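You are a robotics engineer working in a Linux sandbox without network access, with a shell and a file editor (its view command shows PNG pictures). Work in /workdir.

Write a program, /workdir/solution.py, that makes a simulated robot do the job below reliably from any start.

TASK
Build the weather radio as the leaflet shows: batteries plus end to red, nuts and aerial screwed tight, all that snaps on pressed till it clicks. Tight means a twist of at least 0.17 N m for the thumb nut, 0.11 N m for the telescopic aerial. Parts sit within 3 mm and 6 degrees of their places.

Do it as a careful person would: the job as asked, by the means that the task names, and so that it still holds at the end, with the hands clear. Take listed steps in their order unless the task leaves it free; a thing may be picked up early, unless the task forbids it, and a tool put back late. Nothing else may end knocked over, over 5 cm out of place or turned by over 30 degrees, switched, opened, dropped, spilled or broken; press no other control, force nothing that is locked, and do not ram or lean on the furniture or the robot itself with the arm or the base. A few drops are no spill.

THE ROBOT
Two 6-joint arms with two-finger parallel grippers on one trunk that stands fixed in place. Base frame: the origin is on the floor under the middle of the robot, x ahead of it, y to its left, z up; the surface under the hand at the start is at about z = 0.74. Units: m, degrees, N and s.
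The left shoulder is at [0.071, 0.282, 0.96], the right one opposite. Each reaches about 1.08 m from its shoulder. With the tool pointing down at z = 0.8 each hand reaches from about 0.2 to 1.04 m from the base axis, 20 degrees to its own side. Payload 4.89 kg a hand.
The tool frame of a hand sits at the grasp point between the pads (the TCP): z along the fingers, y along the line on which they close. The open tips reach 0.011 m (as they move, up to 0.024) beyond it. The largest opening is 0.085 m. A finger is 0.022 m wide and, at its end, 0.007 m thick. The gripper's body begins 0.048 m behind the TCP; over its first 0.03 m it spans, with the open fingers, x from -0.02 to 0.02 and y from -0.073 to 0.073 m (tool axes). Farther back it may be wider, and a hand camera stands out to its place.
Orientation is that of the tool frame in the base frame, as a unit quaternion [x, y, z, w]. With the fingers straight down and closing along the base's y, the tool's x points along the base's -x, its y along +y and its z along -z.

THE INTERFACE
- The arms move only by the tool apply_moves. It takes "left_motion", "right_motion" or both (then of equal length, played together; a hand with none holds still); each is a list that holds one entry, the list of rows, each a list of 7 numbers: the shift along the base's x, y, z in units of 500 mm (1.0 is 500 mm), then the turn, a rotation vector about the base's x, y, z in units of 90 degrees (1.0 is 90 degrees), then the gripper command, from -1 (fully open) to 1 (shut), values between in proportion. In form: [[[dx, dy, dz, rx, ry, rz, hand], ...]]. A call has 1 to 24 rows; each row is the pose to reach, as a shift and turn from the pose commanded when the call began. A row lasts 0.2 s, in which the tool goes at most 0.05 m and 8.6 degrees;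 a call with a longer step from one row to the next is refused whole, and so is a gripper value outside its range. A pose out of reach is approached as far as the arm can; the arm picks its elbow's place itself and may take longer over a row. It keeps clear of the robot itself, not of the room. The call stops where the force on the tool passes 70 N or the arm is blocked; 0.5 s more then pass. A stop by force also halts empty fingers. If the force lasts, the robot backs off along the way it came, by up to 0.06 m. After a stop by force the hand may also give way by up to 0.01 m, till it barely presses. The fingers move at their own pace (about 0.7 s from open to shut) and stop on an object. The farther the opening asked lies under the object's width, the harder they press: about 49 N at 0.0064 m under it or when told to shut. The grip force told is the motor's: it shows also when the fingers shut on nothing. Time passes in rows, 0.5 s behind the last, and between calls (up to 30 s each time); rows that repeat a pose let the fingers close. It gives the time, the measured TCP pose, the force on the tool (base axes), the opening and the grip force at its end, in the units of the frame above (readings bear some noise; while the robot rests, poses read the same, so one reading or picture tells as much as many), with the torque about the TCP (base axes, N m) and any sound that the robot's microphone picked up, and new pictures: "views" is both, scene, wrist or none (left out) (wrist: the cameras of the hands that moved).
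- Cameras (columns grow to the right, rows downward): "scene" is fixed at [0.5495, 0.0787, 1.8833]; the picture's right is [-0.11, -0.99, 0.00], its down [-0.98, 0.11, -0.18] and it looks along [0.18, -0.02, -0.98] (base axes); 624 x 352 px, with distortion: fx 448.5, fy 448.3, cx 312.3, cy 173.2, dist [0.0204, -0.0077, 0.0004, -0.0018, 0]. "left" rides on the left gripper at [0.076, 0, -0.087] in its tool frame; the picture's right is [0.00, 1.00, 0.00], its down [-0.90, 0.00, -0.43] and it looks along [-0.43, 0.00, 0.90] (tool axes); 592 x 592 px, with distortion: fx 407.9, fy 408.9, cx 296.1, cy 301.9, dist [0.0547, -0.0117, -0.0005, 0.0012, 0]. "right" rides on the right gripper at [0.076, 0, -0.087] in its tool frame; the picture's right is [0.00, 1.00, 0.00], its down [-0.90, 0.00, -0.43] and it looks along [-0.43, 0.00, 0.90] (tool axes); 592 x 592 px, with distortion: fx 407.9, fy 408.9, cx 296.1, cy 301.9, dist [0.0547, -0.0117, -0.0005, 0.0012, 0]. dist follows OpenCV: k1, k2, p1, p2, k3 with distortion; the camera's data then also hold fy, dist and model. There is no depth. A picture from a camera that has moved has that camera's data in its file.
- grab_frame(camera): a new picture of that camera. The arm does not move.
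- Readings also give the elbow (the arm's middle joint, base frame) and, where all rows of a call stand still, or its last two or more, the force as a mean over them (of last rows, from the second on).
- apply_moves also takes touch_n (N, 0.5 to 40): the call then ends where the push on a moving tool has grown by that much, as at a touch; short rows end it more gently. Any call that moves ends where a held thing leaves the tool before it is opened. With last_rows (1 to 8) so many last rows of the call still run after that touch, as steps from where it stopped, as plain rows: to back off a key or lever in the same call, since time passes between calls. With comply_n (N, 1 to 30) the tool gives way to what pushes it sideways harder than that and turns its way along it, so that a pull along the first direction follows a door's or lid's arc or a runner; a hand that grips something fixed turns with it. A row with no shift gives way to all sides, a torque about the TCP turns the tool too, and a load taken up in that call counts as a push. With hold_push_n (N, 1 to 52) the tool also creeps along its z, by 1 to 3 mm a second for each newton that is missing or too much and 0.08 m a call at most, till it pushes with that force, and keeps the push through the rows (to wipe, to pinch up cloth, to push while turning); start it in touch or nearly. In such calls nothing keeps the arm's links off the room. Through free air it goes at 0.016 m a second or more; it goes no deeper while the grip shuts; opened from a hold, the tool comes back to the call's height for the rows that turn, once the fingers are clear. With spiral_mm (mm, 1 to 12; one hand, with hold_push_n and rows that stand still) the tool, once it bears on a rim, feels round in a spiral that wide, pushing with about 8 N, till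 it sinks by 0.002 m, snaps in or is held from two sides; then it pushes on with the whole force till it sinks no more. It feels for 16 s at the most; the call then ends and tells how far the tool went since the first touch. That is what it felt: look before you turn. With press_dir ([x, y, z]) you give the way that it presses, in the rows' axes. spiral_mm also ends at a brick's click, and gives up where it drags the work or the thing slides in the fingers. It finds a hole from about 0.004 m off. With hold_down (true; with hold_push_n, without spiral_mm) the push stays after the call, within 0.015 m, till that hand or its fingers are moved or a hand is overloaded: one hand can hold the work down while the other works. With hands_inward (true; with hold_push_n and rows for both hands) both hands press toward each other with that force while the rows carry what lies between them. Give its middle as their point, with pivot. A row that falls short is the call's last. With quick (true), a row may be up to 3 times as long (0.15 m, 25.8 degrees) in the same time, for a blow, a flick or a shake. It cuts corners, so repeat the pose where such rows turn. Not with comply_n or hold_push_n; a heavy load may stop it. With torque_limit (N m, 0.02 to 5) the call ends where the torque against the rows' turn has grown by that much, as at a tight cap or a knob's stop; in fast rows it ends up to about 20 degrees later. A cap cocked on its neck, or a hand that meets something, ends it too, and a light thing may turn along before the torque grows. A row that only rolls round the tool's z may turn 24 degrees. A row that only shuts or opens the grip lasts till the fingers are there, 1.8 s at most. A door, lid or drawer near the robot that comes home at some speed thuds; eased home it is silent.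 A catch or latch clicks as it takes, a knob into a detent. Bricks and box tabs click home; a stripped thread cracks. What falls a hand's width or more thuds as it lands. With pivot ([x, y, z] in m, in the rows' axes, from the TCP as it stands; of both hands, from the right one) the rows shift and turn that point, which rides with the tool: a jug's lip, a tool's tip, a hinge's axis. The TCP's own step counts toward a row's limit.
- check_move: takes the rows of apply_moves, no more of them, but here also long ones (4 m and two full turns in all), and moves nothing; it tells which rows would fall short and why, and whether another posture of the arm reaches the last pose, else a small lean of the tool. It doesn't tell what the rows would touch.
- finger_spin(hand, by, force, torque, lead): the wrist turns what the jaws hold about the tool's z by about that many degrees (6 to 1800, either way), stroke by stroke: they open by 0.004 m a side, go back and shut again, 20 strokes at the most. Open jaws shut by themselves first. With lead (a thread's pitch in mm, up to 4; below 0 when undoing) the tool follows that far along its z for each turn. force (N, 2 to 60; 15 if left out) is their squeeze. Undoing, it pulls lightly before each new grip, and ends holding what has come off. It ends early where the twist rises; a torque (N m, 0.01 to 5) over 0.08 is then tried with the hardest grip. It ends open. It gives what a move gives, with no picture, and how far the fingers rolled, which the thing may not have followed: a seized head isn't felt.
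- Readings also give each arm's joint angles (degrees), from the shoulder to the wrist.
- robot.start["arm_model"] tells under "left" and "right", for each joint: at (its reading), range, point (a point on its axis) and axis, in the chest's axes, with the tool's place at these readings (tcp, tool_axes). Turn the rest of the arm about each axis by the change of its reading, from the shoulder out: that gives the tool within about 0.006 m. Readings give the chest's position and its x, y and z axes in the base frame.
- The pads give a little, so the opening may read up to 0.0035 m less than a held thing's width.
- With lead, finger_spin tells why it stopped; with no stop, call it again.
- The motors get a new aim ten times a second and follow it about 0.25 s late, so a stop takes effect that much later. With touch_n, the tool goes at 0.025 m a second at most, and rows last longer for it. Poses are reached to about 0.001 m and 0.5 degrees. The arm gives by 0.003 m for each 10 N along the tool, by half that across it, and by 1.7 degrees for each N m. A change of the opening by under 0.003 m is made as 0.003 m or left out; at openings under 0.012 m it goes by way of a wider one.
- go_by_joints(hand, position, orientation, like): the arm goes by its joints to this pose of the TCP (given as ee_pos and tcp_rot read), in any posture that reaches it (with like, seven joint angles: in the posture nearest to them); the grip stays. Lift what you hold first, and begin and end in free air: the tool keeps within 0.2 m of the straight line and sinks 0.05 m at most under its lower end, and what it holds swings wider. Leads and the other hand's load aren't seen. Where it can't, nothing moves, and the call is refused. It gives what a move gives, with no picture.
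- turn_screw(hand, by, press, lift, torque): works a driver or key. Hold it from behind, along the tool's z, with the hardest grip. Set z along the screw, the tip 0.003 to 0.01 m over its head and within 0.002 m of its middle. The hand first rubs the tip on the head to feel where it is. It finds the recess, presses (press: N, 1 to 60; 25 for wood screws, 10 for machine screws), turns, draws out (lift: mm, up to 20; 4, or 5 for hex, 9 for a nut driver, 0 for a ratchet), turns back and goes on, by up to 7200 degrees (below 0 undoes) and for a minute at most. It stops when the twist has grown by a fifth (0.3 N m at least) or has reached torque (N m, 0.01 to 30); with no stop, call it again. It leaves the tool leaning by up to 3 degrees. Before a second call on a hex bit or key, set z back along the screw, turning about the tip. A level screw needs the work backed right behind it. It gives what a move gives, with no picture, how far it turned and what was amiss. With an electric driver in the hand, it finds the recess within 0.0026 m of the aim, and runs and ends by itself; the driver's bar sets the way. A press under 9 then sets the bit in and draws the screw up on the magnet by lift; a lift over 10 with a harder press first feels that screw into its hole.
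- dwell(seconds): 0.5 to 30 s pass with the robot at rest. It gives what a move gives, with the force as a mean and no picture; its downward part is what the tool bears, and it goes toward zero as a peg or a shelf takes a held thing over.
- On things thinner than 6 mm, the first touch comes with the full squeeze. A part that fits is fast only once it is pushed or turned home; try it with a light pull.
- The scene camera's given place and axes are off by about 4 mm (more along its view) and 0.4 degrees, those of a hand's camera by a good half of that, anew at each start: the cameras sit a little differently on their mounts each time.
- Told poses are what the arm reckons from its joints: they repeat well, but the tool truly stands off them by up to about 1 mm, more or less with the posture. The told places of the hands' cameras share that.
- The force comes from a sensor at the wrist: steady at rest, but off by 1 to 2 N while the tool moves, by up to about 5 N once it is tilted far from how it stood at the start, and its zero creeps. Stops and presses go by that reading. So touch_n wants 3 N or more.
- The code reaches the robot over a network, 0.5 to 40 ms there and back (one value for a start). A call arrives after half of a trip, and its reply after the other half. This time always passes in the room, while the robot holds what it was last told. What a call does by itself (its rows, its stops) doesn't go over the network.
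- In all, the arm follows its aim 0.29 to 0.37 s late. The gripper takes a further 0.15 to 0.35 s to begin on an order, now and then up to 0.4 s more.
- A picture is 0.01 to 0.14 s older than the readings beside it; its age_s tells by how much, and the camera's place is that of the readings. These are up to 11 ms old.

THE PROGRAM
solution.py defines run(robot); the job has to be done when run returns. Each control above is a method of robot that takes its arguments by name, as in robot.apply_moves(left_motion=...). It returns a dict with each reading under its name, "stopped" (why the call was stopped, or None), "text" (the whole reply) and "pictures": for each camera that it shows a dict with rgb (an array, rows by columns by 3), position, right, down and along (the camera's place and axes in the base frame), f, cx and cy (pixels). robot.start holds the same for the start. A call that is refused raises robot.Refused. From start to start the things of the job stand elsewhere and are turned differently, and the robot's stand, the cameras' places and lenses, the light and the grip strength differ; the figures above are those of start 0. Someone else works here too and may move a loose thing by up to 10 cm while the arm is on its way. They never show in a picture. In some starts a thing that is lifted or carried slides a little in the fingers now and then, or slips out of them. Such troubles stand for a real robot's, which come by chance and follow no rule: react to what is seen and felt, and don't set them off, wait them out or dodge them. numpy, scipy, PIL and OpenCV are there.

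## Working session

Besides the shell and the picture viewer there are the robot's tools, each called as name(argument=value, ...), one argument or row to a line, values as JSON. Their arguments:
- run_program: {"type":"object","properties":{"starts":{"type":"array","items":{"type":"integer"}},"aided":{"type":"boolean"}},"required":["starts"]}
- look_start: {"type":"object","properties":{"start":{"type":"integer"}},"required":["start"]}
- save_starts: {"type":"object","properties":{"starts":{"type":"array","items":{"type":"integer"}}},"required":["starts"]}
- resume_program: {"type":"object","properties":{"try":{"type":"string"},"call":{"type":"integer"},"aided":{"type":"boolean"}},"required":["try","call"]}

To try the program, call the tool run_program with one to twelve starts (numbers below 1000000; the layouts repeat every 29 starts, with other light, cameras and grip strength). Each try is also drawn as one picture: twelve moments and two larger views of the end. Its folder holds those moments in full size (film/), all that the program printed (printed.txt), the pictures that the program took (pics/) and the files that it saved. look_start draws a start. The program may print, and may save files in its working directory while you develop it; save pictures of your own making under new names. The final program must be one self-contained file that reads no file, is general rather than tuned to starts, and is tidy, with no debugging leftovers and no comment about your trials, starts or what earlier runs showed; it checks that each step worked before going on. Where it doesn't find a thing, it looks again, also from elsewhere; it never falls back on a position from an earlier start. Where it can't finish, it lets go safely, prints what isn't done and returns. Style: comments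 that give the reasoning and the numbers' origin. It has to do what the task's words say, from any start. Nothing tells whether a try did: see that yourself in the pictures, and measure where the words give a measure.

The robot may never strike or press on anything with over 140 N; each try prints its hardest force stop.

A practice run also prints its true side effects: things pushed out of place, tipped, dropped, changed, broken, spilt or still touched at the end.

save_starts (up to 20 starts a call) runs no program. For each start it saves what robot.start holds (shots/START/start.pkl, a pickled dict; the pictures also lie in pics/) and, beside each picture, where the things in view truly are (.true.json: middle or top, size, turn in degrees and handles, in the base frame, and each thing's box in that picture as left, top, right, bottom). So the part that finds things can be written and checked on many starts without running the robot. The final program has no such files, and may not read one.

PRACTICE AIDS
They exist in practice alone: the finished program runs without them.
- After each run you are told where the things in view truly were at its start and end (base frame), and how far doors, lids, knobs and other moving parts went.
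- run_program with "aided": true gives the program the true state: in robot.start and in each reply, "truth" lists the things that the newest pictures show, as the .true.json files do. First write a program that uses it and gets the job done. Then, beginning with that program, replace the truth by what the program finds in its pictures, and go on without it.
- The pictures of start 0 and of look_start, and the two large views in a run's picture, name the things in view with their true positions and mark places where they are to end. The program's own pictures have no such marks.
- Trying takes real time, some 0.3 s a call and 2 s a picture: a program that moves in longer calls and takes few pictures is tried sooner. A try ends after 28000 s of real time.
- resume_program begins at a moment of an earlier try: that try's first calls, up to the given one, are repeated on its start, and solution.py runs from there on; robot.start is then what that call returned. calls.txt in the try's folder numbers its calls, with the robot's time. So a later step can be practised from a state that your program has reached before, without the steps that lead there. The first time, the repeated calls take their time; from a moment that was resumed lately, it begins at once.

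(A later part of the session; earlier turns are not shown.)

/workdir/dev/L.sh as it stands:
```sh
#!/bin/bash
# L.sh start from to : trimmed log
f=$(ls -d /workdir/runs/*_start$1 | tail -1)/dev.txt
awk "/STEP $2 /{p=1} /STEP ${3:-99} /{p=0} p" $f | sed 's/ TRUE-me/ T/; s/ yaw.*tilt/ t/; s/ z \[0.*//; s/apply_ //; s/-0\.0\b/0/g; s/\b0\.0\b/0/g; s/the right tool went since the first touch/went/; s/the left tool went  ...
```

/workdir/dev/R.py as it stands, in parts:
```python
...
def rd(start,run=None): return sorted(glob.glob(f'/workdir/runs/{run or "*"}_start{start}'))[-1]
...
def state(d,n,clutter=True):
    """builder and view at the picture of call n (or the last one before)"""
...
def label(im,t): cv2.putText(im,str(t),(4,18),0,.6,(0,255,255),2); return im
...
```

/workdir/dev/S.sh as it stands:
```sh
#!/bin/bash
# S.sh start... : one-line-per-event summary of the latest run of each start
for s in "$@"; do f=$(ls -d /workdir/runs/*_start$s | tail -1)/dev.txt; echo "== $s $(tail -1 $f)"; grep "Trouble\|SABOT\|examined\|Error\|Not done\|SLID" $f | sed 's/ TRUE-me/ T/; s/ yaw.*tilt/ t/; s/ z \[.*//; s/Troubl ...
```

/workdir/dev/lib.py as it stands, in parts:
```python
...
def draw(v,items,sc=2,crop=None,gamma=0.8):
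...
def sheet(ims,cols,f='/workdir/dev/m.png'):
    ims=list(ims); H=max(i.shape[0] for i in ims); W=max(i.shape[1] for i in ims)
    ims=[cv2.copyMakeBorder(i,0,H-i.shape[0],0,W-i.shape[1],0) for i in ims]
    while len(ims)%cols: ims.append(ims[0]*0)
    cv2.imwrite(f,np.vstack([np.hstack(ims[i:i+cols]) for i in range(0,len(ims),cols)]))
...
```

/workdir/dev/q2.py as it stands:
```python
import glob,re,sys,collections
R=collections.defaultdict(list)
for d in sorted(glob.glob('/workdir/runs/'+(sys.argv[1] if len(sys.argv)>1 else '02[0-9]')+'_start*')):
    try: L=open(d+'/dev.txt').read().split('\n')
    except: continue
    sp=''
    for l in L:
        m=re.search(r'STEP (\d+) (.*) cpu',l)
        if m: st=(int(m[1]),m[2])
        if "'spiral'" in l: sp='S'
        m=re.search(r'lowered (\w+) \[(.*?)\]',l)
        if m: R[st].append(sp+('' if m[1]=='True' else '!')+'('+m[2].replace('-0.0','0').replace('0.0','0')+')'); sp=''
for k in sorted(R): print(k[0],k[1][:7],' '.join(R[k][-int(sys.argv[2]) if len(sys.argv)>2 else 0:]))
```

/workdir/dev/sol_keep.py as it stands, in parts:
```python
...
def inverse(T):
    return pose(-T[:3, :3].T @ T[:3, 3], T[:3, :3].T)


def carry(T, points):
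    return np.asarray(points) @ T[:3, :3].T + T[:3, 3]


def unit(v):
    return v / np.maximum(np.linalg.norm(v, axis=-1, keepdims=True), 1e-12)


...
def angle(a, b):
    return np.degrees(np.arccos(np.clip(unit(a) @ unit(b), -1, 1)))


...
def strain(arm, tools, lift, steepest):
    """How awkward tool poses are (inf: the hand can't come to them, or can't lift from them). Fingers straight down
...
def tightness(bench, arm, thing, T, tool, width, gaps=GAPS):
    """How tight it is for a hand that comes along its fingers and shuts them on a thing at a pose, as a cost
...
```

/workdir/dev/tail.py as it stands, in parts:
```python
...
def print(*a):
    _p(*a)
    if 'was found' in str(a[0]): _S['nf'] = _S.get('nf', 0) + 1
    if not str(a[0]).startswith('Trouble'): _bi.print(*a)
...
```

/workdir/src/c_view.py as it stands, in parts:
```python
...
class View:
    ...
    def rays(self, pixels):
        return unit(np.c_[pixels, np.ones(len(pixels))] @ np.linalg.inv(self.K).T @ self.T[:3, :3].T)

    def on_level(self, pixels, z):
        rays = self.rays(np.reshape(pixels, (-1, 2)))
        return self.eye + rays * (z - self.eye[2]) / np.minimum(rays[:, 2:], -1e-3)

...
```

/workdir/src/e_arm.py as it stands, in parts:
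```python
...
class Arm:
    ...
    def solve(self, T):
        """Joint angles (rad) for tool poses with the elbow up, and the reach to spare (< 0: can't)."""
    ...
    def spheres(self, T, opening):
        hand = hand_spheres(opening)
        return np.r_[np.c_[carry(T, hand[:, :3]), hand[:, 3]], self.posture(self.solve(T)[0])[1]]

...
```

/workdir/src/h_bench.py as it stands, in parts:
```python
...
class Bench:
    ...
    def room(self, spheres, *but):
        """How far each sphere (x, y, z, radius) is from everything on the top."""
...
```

run_program(
  starts=[128,133,138,118,139,144,124,116],
  aided=true,
)

```text
start 128: the program ran to its end; ended at 1618 s after 660 calls; force stops 0; side effects: none; picture: runs/026_start128/film.png
truly, at the start (base frame, m): radio chassis middle [0.815, -0.005, 0.769], turned -90.0 degrees; loudspeaker middle [0.747, -0.384, 0.756], turned 178.0 degrees; dynamo middle [0.96, -0.095, 0.766], turned 16.0 degrees; tuner board middle [0.721, 0.329, 0.76], turned 147.0 degrees; radio panel middle [0.895, 0.331, 0.754], turned 82.0 degrees; ferrite rod middle [0.651, -0.402, 0.748], turned -39.0 degrees; radio battery middle [0.918, -0.437, 0.753], turned 64.0 degrees; radio battery middle [0.95, 0.043, 0.753], turned 33.0 degrees; radio battery middle [0.73, -0.236, 0.753], turned -132.0 degrees; battery lid middle [0.998, -0.275, 0.752], turned 25.0 degrees; thumb nut middle [0.654, -0.073, 0.748], turned 119.0 degrees; thumb nut middle [0.721, 0.178, 0.748], turned 77.0 degrees; telescopic aerial middle [0.651, -0.31, 0.815], turned -91.0 degrees; small knob middle [0.653, 0.136, 0.749], turned 43.0 degrees; small knob middle [0.656, -0.013, 0.749], turned 33.0 degrees; tuning knob middle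 [0.698, 0.08, 0.749], turned 72.0 degrees
truly, at the end (base frame, m): radio chassis middle [0.815, -0.005, 0.769], turned -90.0 degrees; radio panel middle [0.814, 0.033, 0.796], turned -90.0 degrees; battery lid middle [0.815, -0.107, 0.789], turned 90.0 degrees; thumb nut middle [0.802, -0.05, 0.794], turned 107.0 degrees; thumb nut middle [0.803, 0.117, 0.794], turned 75.0 degrees; telescopic aerial middle [0.876, 0.117, 0.853], turned -97.0 degrees; small knob middle [0.769, 0.089, 0.796], turned 88.0 degrees; small knob middle [0.768, 0.046, 0.796], turned 17.0 degrees; tuning knob middle [0.768, -0.004, 0.796], turned 8.0 degrees; winding crank middle [0.851, -0.036, 0.802], turned -90.0 degrees; lamp dome middle [0.756, -0.051, 0.799], turned -129.0 degrees; parts rest middle [0.652, -0.252, 0.75], turned -91.0 degrees; check valve middle [0.68, -0.675, 0.751], turned -90.0 degrees; pump knob middle [0.76, -0.58, 0.754], turned -90.0 degrees
The radio is built.

start 133: the program ran to its end; ended at 1619 s after 710 calls; force stops 0; side effects: none; picture: runs/026_start133/film.png
truly, at the start (base frame, m): radio chassis middle [0.858, -0.089, 0.769], turned -88.0 degrees; loudspeaker middle [0.701, -0.19, 0.756], turned 73.0 degrees; dynamo middle [0.89, -0.52, 0.766], turned 0.0 degrees; tuner board middle [0.755, 0.184, 0.76], turned -91.0 degrees; radio panel middle [0.947, 0.239, 0.754], turned 11.0 degrees; ferrite rod middle [0.729, -0.102, 0.748], turned -129.0 degrees; radio battery middle [1.015, -0.27, 0.753], turned -110.0 degrees; radio battery middle [1.033, -0.157, 0.753], turned 127.0 degrees; radio battery middle [1.014, -0.383, 0.753], turned -89.0 degrees; battery lid middle [1.073, -0.414, 0.752], turned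 10.0 degrees; thumb nut middle [0.704, -0.074, 0.748], turned 136.0 degrees; thumb nut middle [0.782, -0.477, 0.748], turned -12.0 degrees; telescopic aerial middle [0.758, -0.383, 0.815], turned -89.0 degrees; small knob middle [0.688, 0.119, 0.749], turned 162.0 degrees; small knob middle [0.666, 0.2, 0.749], turned 23.0 degrees; tuning knob middle [0.73, 0.047, 0.749], turned 117.0 degrees
truly, at the end (base frame, m): radio chassis middle [0.829, -0.053, 0.769], turned -78.0 degrees; radio panel middle [0.821, -0.016, 0.796], turned -78.0 degrees; battery lid middle [0.851, -0.152, 0.789], turned 102.0 degrees; thumb nut middle [0.826, -0.1, 0.794], turned 111.0 degrees; thumb nut middle [0.793, 0.064, 0.794], turned -8.0 degrees; telescopic aerial middle [0.864, 0.079, 0.853], turned 150.0 degrees; small knob middle [0.765, 0.03, 0.796], turned -140.0 degrees; small knob middle [0.774, -0.012, 0.796], turned 5.0 degrees; tuning knob middle [0.784, -0.061, 0.796], turned 67.0 degrees; winding crank middle [0.871, -0.076, 0.802], turned -77.0 degrees; lamp dome middle [0.782, -0.109, 0.799], turned -114.0 degrees
The radio is built.

start 138: the program ran to its end; ended at 1328 s after 541 calls; force stops 0; side effects: none; picture: runs/026_start138/film.png
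truly, at the start (base frame, m): radio chassis middle [0.868, 0.085, 0.769], turned -89.0 degrees; loudspeaker middle [0.815, -0.344, 0.756], turned 58.0 degrees; dynamo middle [0.697, -0.288, 0.766], turned -17.0 degrees; tuner board middle [0.74, 0.196, 0.76], turned 84.0 degrees; radio panel middle [0.929, 0.411, 0.754], turned -154.0 degrees; ferrite rod middle [0.657, 0.089, 0.748], turned -112.0 degrees; radio battery middle [0.794, -0.116, 0.753], turned -86.0 degrees; radio battery middle [1.011, -0.021, 0.753], turned 19.0 degrees; radio battery middle [0.796, -0.227, 0.753], turned -143.0 degrees; battery lid middle [1.099, -0.213, 0.752], turned -113.0 degrees; thumb nut middle [0.727, 0.34, 0.748], turned -65.0 degrees; thumb nut middle [0.711, 0.062, 0.748], turned -16.0 degrees; telescopic aerial middle [0.692, -0.212, 0.815], turned -95.0 degrees; small knob middle [1.028, 0.182, 0.749], turned -151.0 degrees; small knob middle [0.983, 0.078, 0.749], turned 22.0 degrees; tuning knob middle [0.707, 0.003, 0.749], turned -6.0 degrees
truly, at the end (base frame, m): radio chassis middle [0.819, 0.12, 0.769], turned -85.0 degrees; radio panel middle [0.815, 0.159, 0.796], turned -85.0 degrees; battery lid middle [0.828, 0.019, 0.789], turned 95.0 degrees; thumb nut middle [0.798, 0.241, 0.794], turned -92.0 degrees; thumb nut middle [0.81, 0.074, 0.794], turned -60.0 degrees; telescopic aerial middle [0.692, -0.212, 0.815], turned -95.0 degrees; small knob middle [0.766, 0.212, 0.796], turned -102.0 degrees; small knob middle [1.06, 0.019, 0.751], turned -145.0 degrees; tuning knob middle [0.772, 0.119, 0.796], turned -56.0 degrees; winding crank middle [0.696, 0.424, 0.749], turned -70.0 degrees; alert lamp middle [0.79, 0.308, 0.747], turned 90.0 degrees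; lamp dome middle [0.667, 0.185, 0.753], turned 105.0 degrees
Not done: small knob, crank, bulb, cap, aerial

start 118: the program ran to its end; ended at 1584 s after 670 calls; force stops 0; side effects: none; picture: runs/026_start118/film.png
truly, at the start (base frame, m): radio chassis middle [0.875, 0.049, 0.769], turned -90.0 degrees; loudspeaker middle [0.792, -0.138, 0.756], turned -173.0 degrees; dynamo middle [0.787, -0.228, 0.766], turned 142.0 degrees; tuner board middle [0.814, 0.326, 0.76], turned -90.0 degrees; radio panel middle [0.948, 0.341, 0.754], turned 89.0 degrees; ferrite rod middle [0.783, -0.324, 0.748], turned 155.0 degrees; radio battery middle [0.924, -0.339, 0.753], turned -19.0 degrees; radio battery middle [0.7, -0.34, 0.753], turned -115.0 degrees; radio battery middle [0.999, -0.047, 0.753], turned 59.0 degrees; battery lid middle [1.091, -0.283, 0.752], turned 42.0 degrees; thumb nut middle [0.694, 0.268, 0.748], turned -40.0 degrees; thumb nut middle [1.0, 0.058, 0.748], turned -140.0 degrees; telescopic aerial middle [0.708, -0.252, 0.815], turned -92.0 degrees; small knob middle [0.657, 0.171, 0.749], turned -150.0 degrees; small knob middle [0.768, 0.23, 0.749], turned -169.0 degrees; tuning knob middle [0.736, 0.009, 0.749], turned 31.0 degrees
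truly, at the end (base frame, m): radio chassis middle [0.829, 0.043, 0.769], turned -90.0 degrees; radio panel middle [0.829, 0.081, 0.796], turned -90.0 degrees; battery lid middle [0.829, -0.059, 0.789], turned 90.0 degrees; thumb nut middle [0.818, 0.165, 0.794], turned -37.0 degrees; thumb nut middle [0.816, -0.002, 0.794], turned 120.0 degrees; telescopic aerial middle [0.891, 0.165, 0.853], turned -102.0 degrees; small knob middle [0.783, 0.137, 0.796], turned -105.0 degrees; small knob middle [0.783, 0.094, 0.796], turned -169.0 degrees; tuning knob middle [0.784, 0.044, 0.796], turned -35.0 degrees; winding crank middle [0.866, 0.011, 0.802], turned -89.0 degrees; lamp dome middle [0.771, -0.002, 0.799], turned -84.0 degrees; check valve middle [0.73, -0.625, 0.751], turned -90.0 degrees
The radio is built.

start 139: the program ran to its end; ended at 1381 s after 581 calls; force stops 0; side effects: none; picture: runs/026_start139/film.png
truly, at the start (base frame, m): radio chassis middle [0.815, -0.105, 0.769], turned -90.0 degrees; loudspeaker middle [0.947, -0.173, 0.756], turned 120.0 degrees; dynamo middle [0.905, -0.532, 0.766], turned 163.0 degrees; tuner board middle [0.957, -0.021, 0.76], turned 101.0 degrees; radio panel middle [0.789, 0.235, 0.754], turned -92.0 degrees; ferrite rod middle [0.632, -0.243, 0.748], turned 123.0 degrees; radio battery middle [0.781, -0.512, 0.753], turned 135.0 degrees; radio battery middle [0.779, -0.293, 0.753], turned 72.0 degrees; radio battery middle [0.665, -0.541, 0.753], turned -142.0 degrees; battery lid middle [1.051, -0.43, 0.752], turned -79.0 degrees; thumb nut middle [0.607, -0.104, 0.748], turned -86.0 degrees; thumb nut middle [0.693, -0.145, 0.748], turned -106.0 degrees; telescopic aerial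 middle [0.688, -0.427, 0.815], turned -89.0 degrees; small knob middle [0.613, -0.15, 0.749], turned 88.0 degrees; small knob middle [0.913, 0.165, 0.749], turned 29.0 degrees; tuning knob middle [0.679, -0.036, 0.749], turned 70.0 degrees
truly, at the end (base frame, m): radio chassis middle [0.795, -0.047, 0.769], turned -91.0 degrees; radio panel middle [0.796, -0.008, 0.796], turned -91.0 degrees; battery lid middle [0.794, -0.148, 0.789], turned -91.0 degrees; thumb nut middle [0.782, -0.091, 0.794], turned -120.0 degrees; thumb nut middle [0.787, 0.076, 0.794], turned -107.0 degrees; telescopic aerial middle [0.86, 0.074, 0.853], turned 155.0 degrees; small knob middle [0.752, 0.049, 0.796], turned 105.0 degrees; small knob middle [0.751, 0.006, 0.796], turned -2.0 degrees; tuning knob middle [0.75, -0.044, 0.796], turned 109.0 degrees; winding crank middle [0.831, -0.078, 0.802], turned -92.0 degrees; lamp dome middle [0.737, -0.091, 0.799], turned -148.0 degrees; parts rest middle [0.687, -0.369, 0.75], turned -89.0 degrees
The radio is built.

start 144: the program ran to its end; ended at 595 s after 300 calls; force stops 0; side effects: none; picture: runs/026_start144/film.png
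truly, at the start (base frame, m): radio chassis middle [0.855, 0.051, 0.769], turned -95.0 degrees; loudspeaker middle [1.031, -0.095, 0.756], turned -18.0 degrees; dynamo middle [0.716, -0.1, 0.766], turned 23.0 degrees; tuner board middle [0.851, 0.434, 0.76], turned -9.0 degrees; radio panel middle [0.929, 0.3, 0.754], turned 1.0 degrees; ferrite rod middle [0.665, -0.329, 0.748], turned 4.0 degrees; radio battery middle [0.87, -0.349, 0.753], turned -49.0 degrees; radio battery middle [0.742, -0.348, 0.753], turned -60.0 degrees; radio battery middle [0.812, -0.146, 0.753], turned 93.0 degrees; battery lid middle [1.085, -0.265, 0.752], turned 4.0 degrees; thumb nut middle [1.061, 0.111, 0.748], turned 139.0 degrees; thumb nut middle [0.697, 0.026, 0.748], turned 156.0 degrees; telescopic aerial middle [0.698, -0.278, 0.815], turned -90.0 degrees; small knob middle [0.691, 0.213, 0.749], turned -158.0 degrees; small knob middle [0.769, 0.31, 0.749], turned 138.0 degrees; tuning knob middle [0.641, -0.007, 0.749], turned -131.0 degrees
truly, at the end (base frame, m): radio chassis middle [0.821, 0.048, 0.769], turned -98.0 degrees; dynamo middle [0.854, 0.023, 0.772], turned -8.0 degrees; tuner board middle [0.782, 0.101, 0.778], turned -98.0 degrees; radio panel middle [0.825, 0.086, 0.796], turned -98.0 degrees; radio battery middle [0.807, -0.053, 0.767], turned -98.0 degrees; radio battery middle [0.85, -0.058, 0.767], turned -97.0 degrees; radio battery middle [0.765, -0.047, 0.767], turned -98.0 degrees; battery lid middle [1.085, -0.265, 0.752], turned 4.0 degrees; thumb nut middle [1.061, 0.111, 0.748], turned 139.0 degrees; thumb nut middle [0.697, 0.026, 0.748], turned 156.0 degrees; telescopic aerial middle [0.698, -0.278, 0.815], turned -90.0 degrees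; small knob middle [0.691, 0.213, 0.749], turned -158.0 degrees; small knob middle [0.769, 0.31, 0.749], turned 138.0 degrees; tuning knob middle [0.641, -0.007, 0.749], turned -131.0 degrees; winding crank middle [0.672, 0.39, 0.749], turned 72.0 degrees; alert lamp middle [0.755, -0.221, 0.747], turned -118.0 degrees
Not done: lid, thumb nut, thumb nut, tuning knob, small knob, small knob, crank, bulb, cap, aerial

start 124: the program ran to its end; ended at 1813 s after 735 calls; force stops 0; side effects: none; picture: runs/026_start124/film.png
truly, at the start (base frame, m): radio chassis middle [0.815, -0.105, 0.769], turned -90.0 degrees; loudspeaker middle [0.608, -0.5, 0.756], turned -65.0 degrees; dynamo middle [0.73, -0.3, 0.766], turned 86.0 degrees; tuner board middle [0.709, 0.138, 0.76], turned -57.0 degrees; radio panel middle [0.909, 0.252, 0.754], turned -1.0 degrees; ferrite rod middle [0.632, -0.232, 0.748], turned -44.0 degrees; radio battery middle [0.709, -0.469, 0.753], turned -177.0 degrees; radio battery middle [0.768, -0.306, 0.753], turned 96.0 degrees; radio battery middle [0.757, -0.354, 0.755], turned 33.0 degrees; battery lid middle [1.098, -0.417, 0.752], turned -123.0 degrees; thumb nut middle [0.94, -0.101, 0.748], turned 57.0 degrees; thumb nut middle [0.65, -0.089, 0.748], turned 59.0 degrees; telescopic aerial middle [0.641, -0.413, 0.815], turned -92.0 degrees; small knob middle [0.621, 0.075, 0.749], turned -165.0 degrees; small knob middle [0.97, -0.05, 0.749], turned 88.0 degrees; tuning knob middle [0.898, 0.102, 0.749], turned 150.0 degrees
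truly, at the end (base frame, m): radio chassis middle [0.809, -0.082, 0.769], turned -80.0 degrees; radio panel middle [0.802, -0.043, 0.796], turned -80.0 degrees; battery lid middle [0.826, -0.182, 0.789], turned 100.0 degrees; thumb nut middle [0.804, -0.128, 0.794], turned 38.0 degrees; thumb nut middle [0.777, 0.036, 0.794], turned 43.0 degrees; telescopic aerial middle [0.849, 0.049, 0.853], turned 163.0 degrees; small knob middle [0.748, 0.004, 0.796], turned -109.0 degrees; small knob middle [0.755, -0.039, 0.796], turned 8.0 degrees; tuning knob middle [0.763, -0.088, 0.796], turned 92.0 degrees; winding crank middle [0.85, -0.105, 0.802], turned -79.0 degrees; lamp dome middle [0.76, -0.136, 0.799], turned 139.0 degrees; parts rest middle [0.643, -0.355, 0.75], turned -92.0 degrees
The radio is built.

start 116: the program ran to its end; ended at 1458 s after 601 calls; force stops 0; side effects: none; picture: runs/026_start116/film.png
truly, at the start (base frame, m): radio chassis middle [0.815, 0.045, 0.769], turned -90.0 degrees; loudspeaker middle [0.684, 0.011, 0.756], turned -25.0 degrees; dynamo middle [0.741, -0.285, 0.766], turned 19.0 degrees; tuner board middle [0.684, 0.426, 0.76], turned 171.0 degrees; radio panel middle [0.875, 0.357, 0.754], turned 72.0 degrees; ferrite rod middle [0.714, -0.365, 0.748], turned 44.0 degrees; radio battery middle [0.953, 0.077, 0.753], turned -106.0 degrees; radio battery middle [0.677, 0.078, 0.753], turned 178.0 degrees; radio battery middle [0.884, -0.364, 0.753], turned 33.0 degrees; battery lid middle [0.945, -0.215, 0.752], turned 0.0 degrees; thumb nut middle [0.616, -0.004, 0.748], turned -154.0 degrees; thumb nut middle [0.734, -0.2, 0.748], turned 36.0 degrees; telescopic aerial middle [0.664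, -0.248, 0.815], turned -80.0 degrees; small knob middle [0.954, -0.028, 0.749], turned -105.0 degrees; small knob middle [0.95, 0.171, 0.749], turned -15.0 degrees; tuning knob middle [0.612, 0.112, 0.749], turned 38.0 degrees
truly, at the end (base frame, m): radio chassis middle [0.815, 0.046, 0.769], turned -90.0 degrees; radio panel middle [0.815, 0.085, 0.796], turned -90.0 degrees; battery lid middle [0.815, -0.055, 0.789], turned -90.0 degrees; thumb nut middle [0.804, 0.168, 0.794], turned -142.0 degrees; thumb nut middle [0.802, 0.001, 0.794], turned 33.0 degrees; telescopic aerial middle [0.877, 0.168, 0.853], turned -77.0 degrees; small knob middle [0.769, 0.099, 0.796], turned 0.0 degrees; small knob middle [0.769, 0.142, 0.796], turned 31.0 degrees; tuning knob middle [0.768, 0.049, 0.796], turned -23.0 degrees; winding crank middle [0.851, 0.016, 0.802], turned -90.0 degrees; lamp dome middle [0.757, 0.002, 0.799], turned -31.0 degrees; check valve middle [0.68, -0.625, 0.751], turned -90.0 degrees; pump knob middle [0.76, -0.53, 0.754], turned -90.0 degrees; parts rest middle [0.654, -0.19, 0.75], turned -80.0 degrees
The radio is built.
```

```bash
cd /workdir; ls -l --time-style=full-iso runs/026_start*/dev.txt | cut -c30-; dev/S.sh 128 133 138 118 139 144 124 116 | awk '{k=$0; sub(/^\[[0-9]+\] /,"",k); if(k!=p) print; p=k}'
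```

```text
7 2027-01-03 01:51:13.069854716 +0000 runs/026_start116/dev.txt
2 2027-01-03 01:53:48.930255476 +0000 runs/026_start118/dev.txt
6 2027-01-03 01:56:41.721571616 +0000 runs/026_start124/dev.txt
5 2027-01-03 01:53:02.020105393 +0000 runs/026_start128/dev.txt
2 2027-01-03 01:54:22.137337508 +0000 runs/026_start133/dev.txt
7 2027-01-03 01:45:12.980516680 +0000 runs/026_start138/dev.txt
4 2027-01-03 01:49:14.589721443 +0000 runs/026_start139/dev.txt
0 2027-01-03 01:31:00.333462470 +0000 runs/026_start144/dev.txt
== 128 [660] END cpu 63
[66] SLID [-1.4 -0.5 0.2][0.5 -2.4 -0.1] T [-1.0 -2.0 0] t 0
[89] SLID [0.9 0.3 6.3][-0.1 -6.0 0] T [0 0 1.0] t 6
[108] ! ferrite rod slipped out of the fingers.
[118] examined ferrite rod True [0.761 -0.259 0.748] up [-1.0 0 0] T [1.0 0 0] t 66
[128] examined battery True [0.708 -0.217 0.753] up [-1.0 0 0] T [0 0 0] t 132
[179] ! battery slipped out of the fingers.
[191] examined battery True [0.707 -0.22 0.753] up [-1.0 0 0] T [0 1.0 0] t 121
[232] ! battery is not where it was.
[478] ! crank slipped out of the fingers.
[489] examined crank True [0.69 0.06 0.749] up [-0.17 0.98 0] 
== 133 [710] END cpu 63
[117] ! dynamo is not in its place.
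[127] examined dynamo True [0.871 -0.066 0.772] up [0 0 1.0] T [0 1.0 0] t 0
[243] ! battery slipped out of the fingers.
[255] examined battery True [0.853 -0.155 0.775] up [-0.91 -0.03 0.42] T [-1.0 1.0 1.0] t 120
[285] SLID [0.1 -0.4 1.8][0.1 0 -0.1] T [0 1.0 0] t 31
[301] SLID [0.3 0 -1.9][0 -0.9 -0.1] T [0 0 -1.0] t 12
== 138 [541] END cpu 57
[252] ! battery is not where it was.
[309] SLID [0.7 -0.5 0.3][-0.1 0.3 -0.1] T [0 0 0] t 1
[438] ! small knob slipped out of the fingers.
[448] examined small knob True [1.06 0.019 0.751] up [-1.0 0 0] T [0 0 0] t 90
[496] Trouble: no hand can bring the small knob to its place.
[541] Not done: small knob, crank, bulb, cap, aerial
== 118 [670] END cpu 55
[113] ! dynamo slipped out of the fingers.
[126] examined dynamo True [0.864 0.023 0.772] up [0 0 1.0] T [0 0 0] t 0
[252] ! battery is not where it was.
[326] SLID [0.5 0.3 0.1][-0.1 -0.3 0.2] T [0 0 1.0] t 1
== 139 [581] END cpu 44
== 144 [300] END cpu 38
[255] Trouble: no hand can bring the lid to its place.
[300] Not done: lid, thumb nut, thumb nut, tuning knob, small knob, small knob, crank, bulb, cap, aerial
== 124 [735] END cpu 97
[174] ! battery is not where it was.
[184] examined battery True [0.74 -0.328 0.753] up [-1.0 0 0] T [-1.0 0 0] t 79
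[227] ! panel is not in its place.
[238] examined panel True [0.803 -0.048 0.796] up [0 0 1.0] T [0 1.0 0] t 0
[260] ! panel is not in its place.
[271] examined panel True [0.803 -0.048 0.796] up [0 0 1.0] T [0 1.0 0] t 0
[292] ! panel is not in its place.
[302] examined panel True [0.802 -0.047 0.796] up [0 0 1.0] T [0 0 0] t 0
[323] ! panel is not in its place.
[334] examined panel True [0.803 -0.048 0.796] up [0 0 1.0] T [0 0 0] t 0
== 116 [601] END cpu 52
[46] SLID [0.5 0.3 12.3][0.3 0.8 -0.2] T [-1.0 -1.0 0] t 0
[214] ! panel slipped out of the fingers.
[224] examined panel True [0.874 0.358 0.754] up [0 0 1.0] T [0 0 0] t 0
[308] ! thumb nut slipped out of the fingers.
[322] examined thumb nut True [0.731 -0.21 0.748] up [0 0 1.0] T [0 0 0] t 0
[508] SLID [0.4 -0.4 0.9][0 -0.1 0] 
[536] SLID [0 0.1 -1.5][0 0.4 0] 
```

```bash
cd /workdir/dev; export OPENBLAS_NUM_THREADS=1; rm -rf src_bak2; cp -r ../src src_bak2; cat > a1.py <<'E'
from R import *
ims=[]
for st,ns in ((138,(444,446,448)),(144,(253,255))):
    d=rd(st)
    for n in ns:
        B,v=state(d,n); b=B.bench
        ims.append(label(draw(v,[(x.shape,x.T,[]) for x in b.things if x.kind.name in('small knob','lid')],1),f'{st}:{n}'))
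ims.append(cv2.resize(cv2.imread(glob.glob('/workdir/shots/22/pics/*scene.png')[0])[:,100:520],None,fx=1.4,fy=1.4))
sheet(ims,3)
E
python a1.py
```

```text
(no output)
```

View /workdir/dev/m.png

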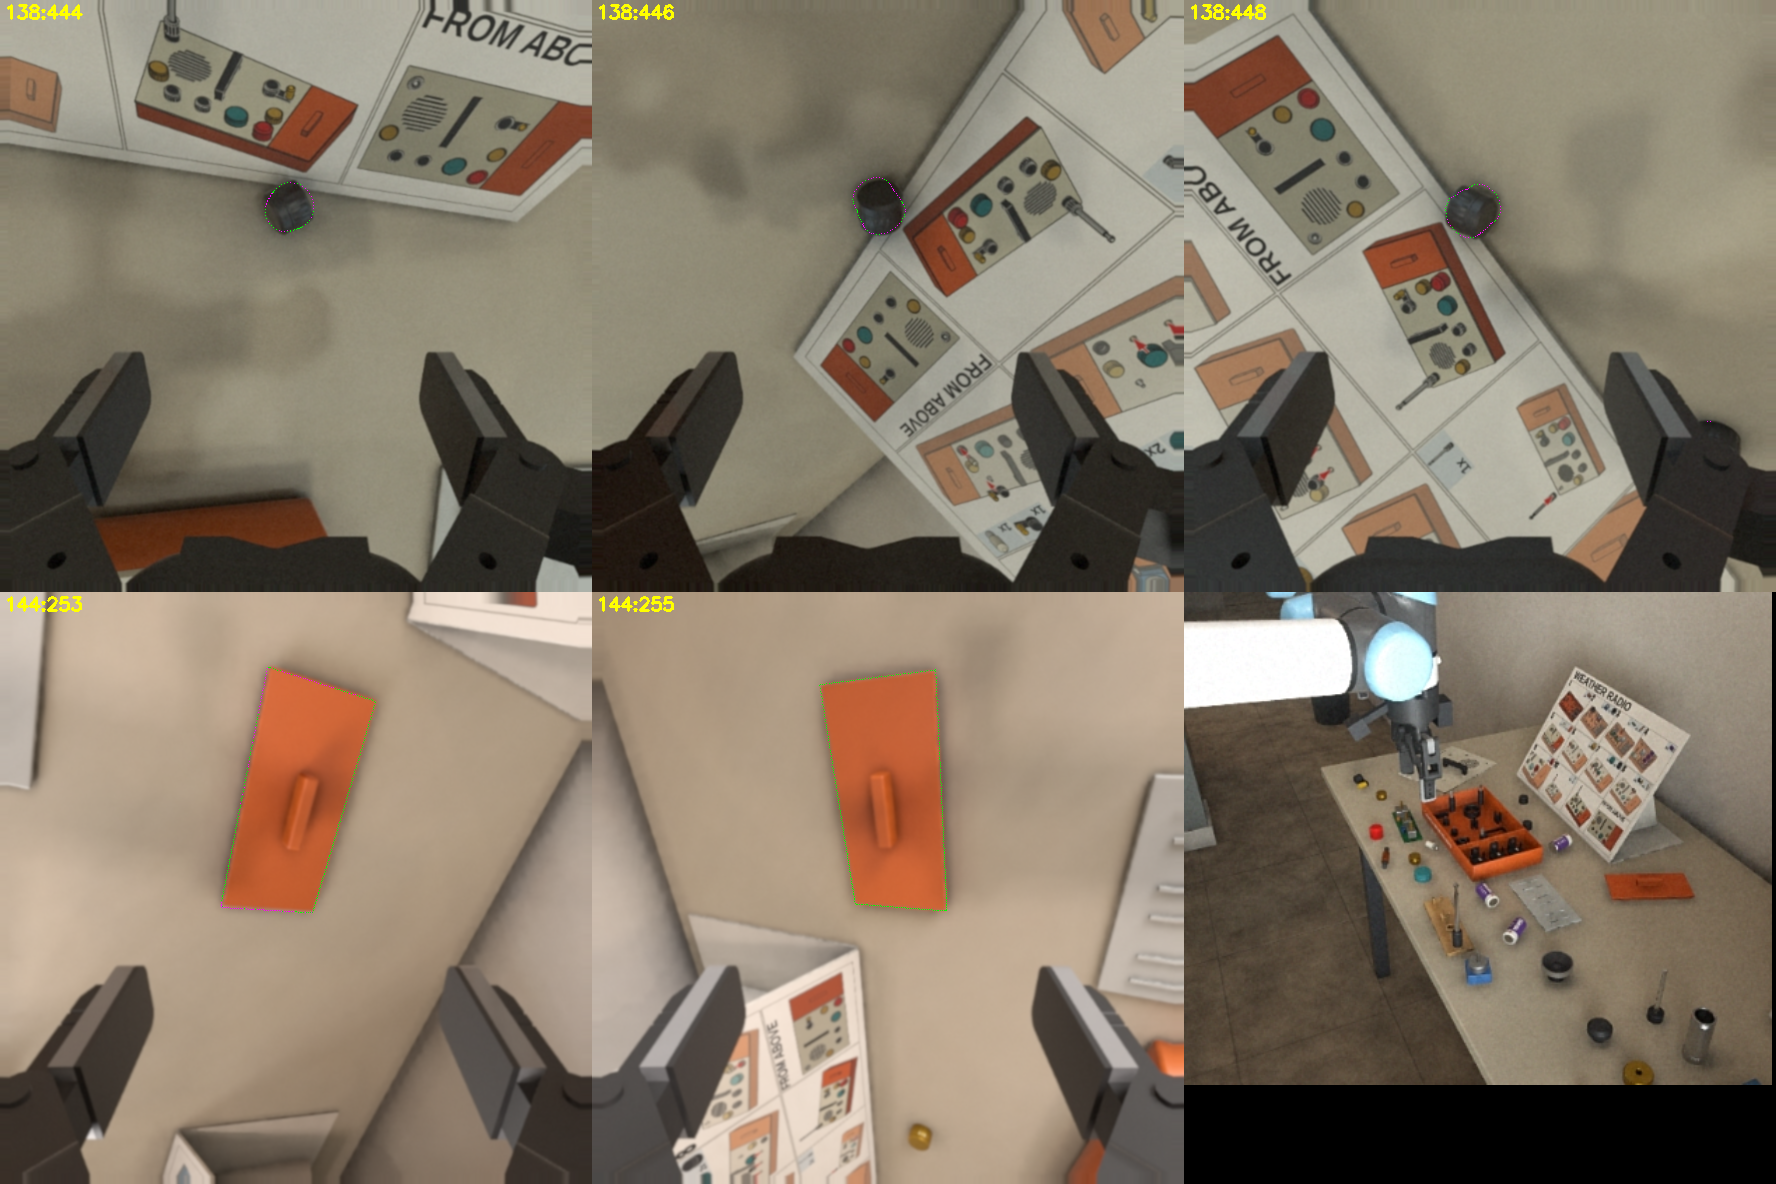

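```bash
cd /workdir/dev; export OPENBLAS_NUM_THREADS=1; cat > a1.py <<'E'
from R import *
for st,n,c,f,e in ((138,446,(203,357),(430,0),(443,592)),(138,444,(515,220),(0,143),(592,155))):
    B,v=state(rd(st),n); C,F=v.on_level([c,f],TABLE); u=unit(F-C); r=v.rays(np.array([e],float))[0]
    P=v.eye+r*((C-v.eye)@u)/(r@u); print(C.round(3),u.round(3),(P-C).round(3),'lean',angle(P-C,Z))
def why(B,t,T,lim=STEEPEST):
  b=B.bench
  for arm in B.arms:
    for gi,g in enumerate(t.kind.grips):
        tools=T@t.kind.symmetries@g.tool
        J,sp=arm.solve(tools); c=strain(arm,tools,LIFT,lim)
        for k,tool in enumerate(tools):
            lean=angle(tool[:3,2],-Z)
            w=tool[:3,3]-WRIST_TO_TCP*tool[:3,2]
            if lean<70 and tool[0,2]>0.1 and arm.side=='right':
                S=arm.spheres(tool,g.width); r=b.room(S,t); i=r.argmin()
                print(arm.side,gi,k,f'w{g.width*1000:.0f} lean {lean:.0f} roll {np.degrees(J[k,5]):.0f} spare {sp[k]:.3f} strain {c[k]:.1f} low {(S[:,2]-S[:,3]).min()-TABLE:.4f} room {r[i]:.3f}',np.round(carry(inverse(tool),S[i,:3])*1000),tightness(b,arm,t,T,tool,g.width)[0])
B,v=state(rd(144),255); t=B.bench.one('lid'); why(B,t,t.T)
print(B.robot.start['arm_model']['right']['range'] if hasattr(B,'robot') else B.arms[1].robot.start['arm_model']['right']['range'])
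E
python a1.py
```

```text
[ 1.078 -0.123  0.74 ] [-0.022  1.     0.   ] [0.12  0.003 0.189] lean 32.43929933139681
[ 1.074 -0.118  0.74 ] [-0.005  1.     0.   ] [0.025 0.    0.046] lean 28.5303167954227
right 7 0 w50 lean 15 roll -177 spare -1.000 strain inf low 0.0121 room 0.030 [-8. 29. 18.] 0.0
right 8 1 w50 lean 15 roll 3 spare -0.048 strain inf low 0.0121 room 0.030 [-8. 28. 18.] 0.0
right 9 0 w50 lean 30 roll -177 spare -1.000 strain inf low 0.0126 room 0.030 [-7. 29. 18.] 0.0
right 10 1 w50 lean 30 roll 3 spare 0.003 strain inf low 0.0126 room 0.030 [-8. 28. 18.] 0.0
right 11 0 w50 lean 45 roll -177 spare -1.000 strain inf low 0.0127 room 0.030 [-8. 29. 18.] 0.5470286649507957
[[-170.0, 170.0], [-95.0, 112.0], [0.0, 0.0], [2.0, 164.0], [-66.0, 273.0], [-170.0, 170.0], [-175.0, 175.0]]
```

```bash
cd /workdir; f(){ grep -B$3 -A$4 -m1 "$2" runs/026_start$1/dev.txt | sed 's/ TRUE-me/ T/; s/ z \[0.*//; s/apply_ //; s/-0\.0\b/0/g; s/\b0\.0\b/0/g; s/share //; s/  */ /g' | cut -c1-150; echo; }; f 128 "battery is not where" 3 4; f 138 "battery is not where" 3 4; f 118 "battery is not where" 3 4; f 124 "battery is not where" 3 2; f 133 "dynamo is not in" 8 5; dev/L.sh 124 7 8 | head -42
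```

```text
[227] l {'touch_': 4} at [743.1 -190.9 768.0] F [1.1 0.4 2.2] tz -0.01 w 0.0497 | touch
[229] take battery r lean 0 w 25 open 47 cost 0 at [0.743 -0.191 0.771]
[232] refit battery 1 0.69 [-6.8 12.4 0][0 0 -0.3] T [0 0 0] yaw 30.0 tilt 70
[232] Trouble: the battery is not where it was.
[232] RECOVER
[232] STEP 6 battery cpu 38 t 455
[232] take battery r lean 0 w 25 open 39 cost 0.2 at [0.736 -0.179 0.771]
[234] refit battery 1 0.67 [0.2 0.3 0][0 0 0] T [0 -1.0 0] yaw 30.0 tilt 70

[247] r {'touch_': 4} at [787.3 -82.5 772.9] F [0.1 -0.3 1.2] tz 0 w 0.0257 | touch
[249] take battery l lean 0 w 25 open 47 cost 0 at [0.792 -0.079 0.771]
[252] refit battery 1 0.71 [-6.5 12.7 0][0 0 0.1] T [0 0 0] yaw 30.0 tilt 68
[252] Trouble: the battery is not where it was.
[252] RECOVER
[252] STEP 6 battery cpu 41 t 467
[252] take battery l lean 0 w 25 open 47 cost 0 at [0.785 -0.066 0.771]
[254] refit battery 1 0.69 [-0.3 0 0][0 0 -0.1] T [0 0 0] yaw 30.0 tilt 68

[248] r {'touch_': 4} at [786.7 -151.8 773.1] F [1.9 -1.1 0.3] tz 0.17 w 0.0256 | touch
[250] take battery r lean 0 w 25 open 47 cost 0 at [0.792 -0.149 0.771]
[252] refit battery 1 0.61 [7.6 -12.9 0][0 0 -0.7] T [-1.0 0 0] yaw 29.0 tilt 68
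[252] Trouble: the battery is not where it was.
[252] RECOVER
[252] STEP 6 battery cpu 39 t 474
[252] take battery r lean 0 w 25 open 47 cost 0 at [0.8 -0.162 0.771]
[254] refit battery 1 0.62 [-0.1 0 0][0 0 0.3] T [-1.0 0 0] yaw 29.0 tilt 68

[172] STEP 6 battery cpu 32 t 340
[172] take battery r lean 9 w 25 open 47 cost 0.4 at [0.755 -0.354 0.774]
[174] refit battery 1 0.16 [0 0 0][0 0 0] T [-19.0 27.0 -3.0] yaw 33.0 tilt 79
[174] Trouble: the battery is not where it was.
[174] RECOVER
[174] SEARCH battery

[106] sight 0.73 [0 -0.2 0.4][0.2 0.8 0.1] T [-1.0 1.0 0] yaw 12.0 tilt 1
[106] refit chassis 1 0.71 [0.3 -0.3 0][0 0 -0.1] 
[109] r {'touch_': 4} at [871.4 -63.7 785.6] F [-0.4 0.3 1.1] tz 0.03 w 0.04 | touch
[110] r {'hold_p': 6} at [871.5 -63.7 785.5] F [-0.7 0.4 4.5] tz 0.03 w 0.04 | 
[111] r {'hold_p': 8, 'spiral': 3} at [871.4 -65.9 778.6] F [0.6 0.2 1.2] tz 0.04 w 0.04 | went: [-0.0002, -0.0023, -0.007]; stopped in row 6 (right h
[112] r {'hold_p': 6} at [871.5 -65.8 778.6] F [0 -0.1 4.2] tz 0.05 w 0.04 | 
[114] eased z 779.0 F [0.3 -0.4 0.2]
[114] lowered True [2.5 -0.8 0.9][-0.2 0.1 0.4] F [0 0.1 -0.2] []
[117] Trouble: the dynamo is not in its place.
[117] RECOVER
[117] SEARCH dynamo
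[121] find dynamo 0.41 [0.872 -0.067 0.774][-0.07 -0.02 1.0] T [-1.0 2.0 -2.0] yaw 12.0 tilt 0
[127] examined dynamo True [0.871 -0.066 0.772] up [0 0 1.0] T [0 1.0 0] yaw 12.0 tilt 0
[127] STEP 0 dynamo cpu 33 t 251

[205] STEP 7 panel cpu 35 t 403
[205] take panel l lean 0 w 12 open 34 cost 0 at [0.909 0.255 0.778]
[208] refit panel 1 0.85 [-0.6 -0.3 0][0 0 -0.1] T [1.0 0 0] t 0
[210] refit panel 2 0.79 [0.3 -0.1 0][0 0 0] T [1.0 0 0] t 0
[212] gripped 12.0 F [0.8 0.7 0.4]
[213] sight 0.62 [0 0 -0.1][0 0 0] T [0 0 0] t 0
[214] insert panel l lean 1 w 12 open 34 cost 0.1 at [0.806 -0.048 0.819]
[217] sight 0.64 [-0.1 -0.2 -0.1][0.3 0.2 -0.1] T [1.0 0 0] t 1
[217] refit chassis 1 0.41 [1.5 4.9 0][0 0 0] 
[220] l {'touch_': 4} at [807.9 -43.7 837.1] F [0.5 -0.7 1.0] tz -0.04 w 0.012 | touch
[221] l {'hold_p': 6} at [808.0 -43.8 837.1] F [0.2 0.1 4.8] tz 0 w 0.012 | 
[222] l {'hold_p': 8, 'spiral': 3} at [805.7 -47.1 820.3] F [0.2 -0.2 1.4] tz 0.03 w 0.012 | went: [-0.0022, -0.0033, -0.0166]; stopped in row 6 (left hand): it sank and 
[223] l {'hold_p': 6} at [805.8 -47.2 820.3] F [-0.5 -0.4 4.1] tz 0.01 w 0.012 | 
[224] eased z 820.5 F [-0.6 0.3 0.4]
[224] lowered True [3.5 -2.6 0.7][1.0 0.3 0.2] F [-0.2 -0.3 -0.7] []
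[227] Trouble: the panel is not in its place.
[227] RECOVER
[227] SEARCH panel
[232] refit cap 2 0.92 [0.2 -0.1 0][0 0 -0.1] 
[232] refit thumb nut 2 0.96 [-0.4 0.8 0][0 0 0] T [1.0 0 0] t 0
[232] refit thumb nut 2 0.91 [0.4 0.2 0][0 0 0.1] T [-1.0 0 0] t 0
[232] refit small knob 2 0.94 [-0.5 0.6 0][0 0 0] T [0 0 1.0] t 0
[232] refit small knob 2 0.91 [0.6 -1.0 0][0 0 0] T [0 1.0 1.0] t 0
[232] find panel 0.25 [0.803 -0.048 0.796][0 0 1.0] T [0 1.0 0] t 0
[238] examined panel True [0.803 -0.048 0.796] up [0 0 1.0] T [0 1.0 0] t 0
[238] STEP 7 panel cpu 46 t 477
[238] take panel l lean 15 w 12 open 34 cost 0.2 at [0.803 -0.048 0.822]
[241] refit panel 1 0.76 [-0.4 0.5 0.2][0 -0.2 -0.1] T [1.0 0 0] t 0
[243] refit panel 2 0.74 [-0.1 -0.1 -0.1][0 0.1 0] T [1.0 0 0] t 0
[245] gripped 12.0 F [1.0 -0.4 0.2]
[246] sight 0.55 [0 0.4 0.1][0 0 0] T [0 0 0] t 0
[247] insert panel l lean 14 w 12 open 34 cost 0.2 at [0.804 -0.044 0.821]
[249] sight 0.65 [-0.2 -0.2 0.2][0.1 0 0.3] T [0 0 0] t 1
[249] refit chassis 1 nan [0 0 0][0 0 0] 
[252] l {'touch_': 4} at [804.2 -44.6 838.5] F [1.0 -0.8 1.8] tz 0 w 0.012 | touch
[253] l {'hold_p': 6} at [804.2 -44.6 838.5] F [0.7 -0.5 4.6] tz 0.04 w 0.012 | 
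[254] l {'hold_p': 8, 'spiral': 3} at [802.7 -47.4 821.8] F [0.8 0.1 0.5] tz 0.06 w 0.012 | went: [-0.0016, -0.0027, -0.0167]; stopped in row 6 (left hand): it sank and b
[255] l {'hold_p': 6} at [802.8 -47.6 821.7] F [-0.3 -0.5 3.6] tz 0.06 w 0.012 | 
[257] eased z 822.0 F [-0.3 -0.3 0.2]
[257] lowered True [3.6 -2.4 0.9][0.7 -0.2 0.1] F [0.9 -0.8 -1.3] []
[260] Trouble: the panel is not in its place.
[260] RECOVER
```

```bash
cd /workdir/dev; export OPENBLAS_NUM_THREADS=1; python q2.py '026' | cut -c1-200; grep -h "refit chassis 1" ../runs/026_*/dev.txt | sed 's/.*share//; s/[][]/ /g' | awk '{d=sqrt($2*$2+$3*$3); n++; if(d>1.5||$1<0.45) print $1,$2,$3,$7} END{print n}' | tr '\n' ';'; python R.py 124:217:chassis 124:227:panel,chassis 133:106:chassis,dynamo 133:117:chassis,dynamo; python -c "
import cv2; m=cv2.imread('m.png'); cv2.imwrite('m.png',np.hstack([m[:592],m[592:,:592]]) if (np:=__import__('numpy')) else 0)"
```

```text
0 dynamo (-0.2 -0.2 0) S(-0.3 -0.3 2.0) (-0.2 -0.2 0) S(2.5 -0.8 0.9) S(1.3 -0.6 0.6) S(1.3 -1.9 -0.2) (-0.3 -0.1 1.4) S(1.8 1.1 0.4)
1 loudspe (0.3 0.4 0.1) (0.2 -0.1 0.5) S(1.0 0.3 1.6) S(-1.0 1.2 0.4) (-0.2 0 0.8) (-0.5 0.2 0.4) (-0.2 -0.4 2.0) (-0.3 0.3 -0.3)
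2 tuner b (-0.2 -0.1 0.5) (0.1 0.2 1.3) (0 0.5 1.1) (0.3 -0.3 -0.5) (0.4 -0.3 1.3) (-0.1 0.4 0.9) (-0.1 0.4 1.0) (0.5 0.4 0.6)
3 ferrite (0.2 0.2 0.3) (-0.3 -0.2 0.8) S(0.3 -1.4 1.4) (-0.4 -0.1 0) (-0.7 -0.4 -0.1) (0.1 0.3 0.3) (0.3 0 1.2) (-0.1 -0.1 0)
4 battery (-0.3 0.4 -0.1) S(0.6 0 1.8) S(0.7 -0.7 1.1) (-0.2 0.5 0.1) (1.0 0.3 0.6) (0.6 0.6 0) S(1.2 0.2 1.2) (0.3 0.8 0.7)
5 battery (0.7 0.5 0.1) (-0.5 0.3 1.0) S(1.3 -0.6 2.3) (0.5 0.3 0) S(-0.4 0.4 2.8) (0.7 0.4 -0.6) (1.1 0.5 0.9) (-0.7 0.6 0.1)
6 battery (1.0 0.3 -0.1) (-0.3 -0.1 0.7) S(-0.8 -0.3 1.6) (-0.5 0.1 0.1) (-0.4 0.2 1.4) (-0.6 0.2 -1.2) (-0.5 0.1 1.1) (0.5 0.5 -0.3)
7 panel (-0.2 0.1 0.5) S(1.1 0.2 0.8) S(3.5 -2.6 0.7) S(3.6 -2.4 0.9) S(4.2 -1.7 1.3) S(3.4 -2.0 1.0) S(0.8 -1.9 1.6) (-0.2 0 0.3) (-0.2 0.2 1.6) (-0.2 0.1 0.7) (0.3 -0.2 1.0) (0.2 0 0.4)
8 lid S(1.0 1.0 -1.2) (-0.1 0.3 0.1) S(-0.1 -0.2 1.5) (0.2 0.6 -1.0) (0 0 0.9) S(1.0 -0.7 -1.9) S(1.1 -0.7 -0.3)
9 thumb n (0.7 -0.2 0.2) S(-0.2 -1.4 0.8) S(0.3 -0.3 0.5) (-0.4 -0.6 0) (-0.8 -0.2 1.0) (-0.7 0.3 1.1) (0.3 -0.1 1.0)
10 thumb n S(0.7 -1.0 1.3) S(-0.1 -1.5 1.1) S(0.2 -1.8 0.8) (0.1 0.1 -0.1) S(-1.0 -0.3 0.7) (-0.2 -0.3 0.1) (-0.4 -0.8 0.8)
11 tuning  (-0.2 0.6 0.3) (0 0.3 1.6) (0.5 0 0.3) (-0.2 -0.3 0.1) S(-1.9 -0.7 1.8) (0.1 0.2 0.8) (0.2 -0.1 0.9)
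12 small k (0.3 0.2 0) S(0.9 -1.4 2.2) (0.4 0.5 0.2) (0.8 0.4 0.1) (0.5 -0.9 1.7) (0.2 0.5 1.4) (-0.3 -0.2 1.5)
13 small k (0.7 0.6 -0.1) (-0.1 0.1 1.4) (0 -0.2 0.3) (-0.2 0.2 0.1) (0 0.6 1.6) (0 -0.2 0.7)
14 crank (0.4 0.8 0) (-0.3 0.3 0.4) (-0.4 0.3 1.3) (0 0.2 0.2) (0.1 0.2 0.4) (0.3 -0.2 0.5)
15 bulb (0.1 0.4 -3.2) (0 -0.3 -2.1) !(0.5 0.2 1.6) !(-0.5 -0.2 2.0) !(-0.2 -0.3 1.8) (0.6 -0.5 1.0) (-0.3 0.2 1.3) (-0.2 0.2 -2.4) (0.5 0.2 -0.4)
16 cap (0.3 -0.1 1.7) S(0.8 -1.0 2.6) (0.3 0 1.0) (0.8 -0.2 1.1) S(0.8 -1.1 2.1) S(0.4 -0.9 2.0)
17 aerial (0.2 -0.4 -0.4) (0 -0.3 -0.8) (0.4 0.1 0.9) (-0.6 0.2 -0.4) (-0.6 0.1 -0.4) (-0.4 0 0.2)
0.78 7.3 -1.9 2.7;0.72 15.0 -4.7 6.2;0.65 1.3 1.3 -0.3;0.83 1.2 1.2 -0.2;0.46 0.2 -1.5 -0.1;0.41 1.5 4.9 -0.0;0.88 -1.6 -1.1 0.2;0.42 0.8 0.2 0.4;0.73 -1.8 -2.0 -0.1;0.81 -1.7 0.2 0.3;0.78 8.3 -1.3 3.2;0.57 -1.8 -1.6 -0.1;0.63 -0.3 1.5 -0.2;0.73 -0.8 -1.3 -0.5;0.70 -0.0 1.8 -0.3;0.43 0.1 -2.1 -0.0;238;
```

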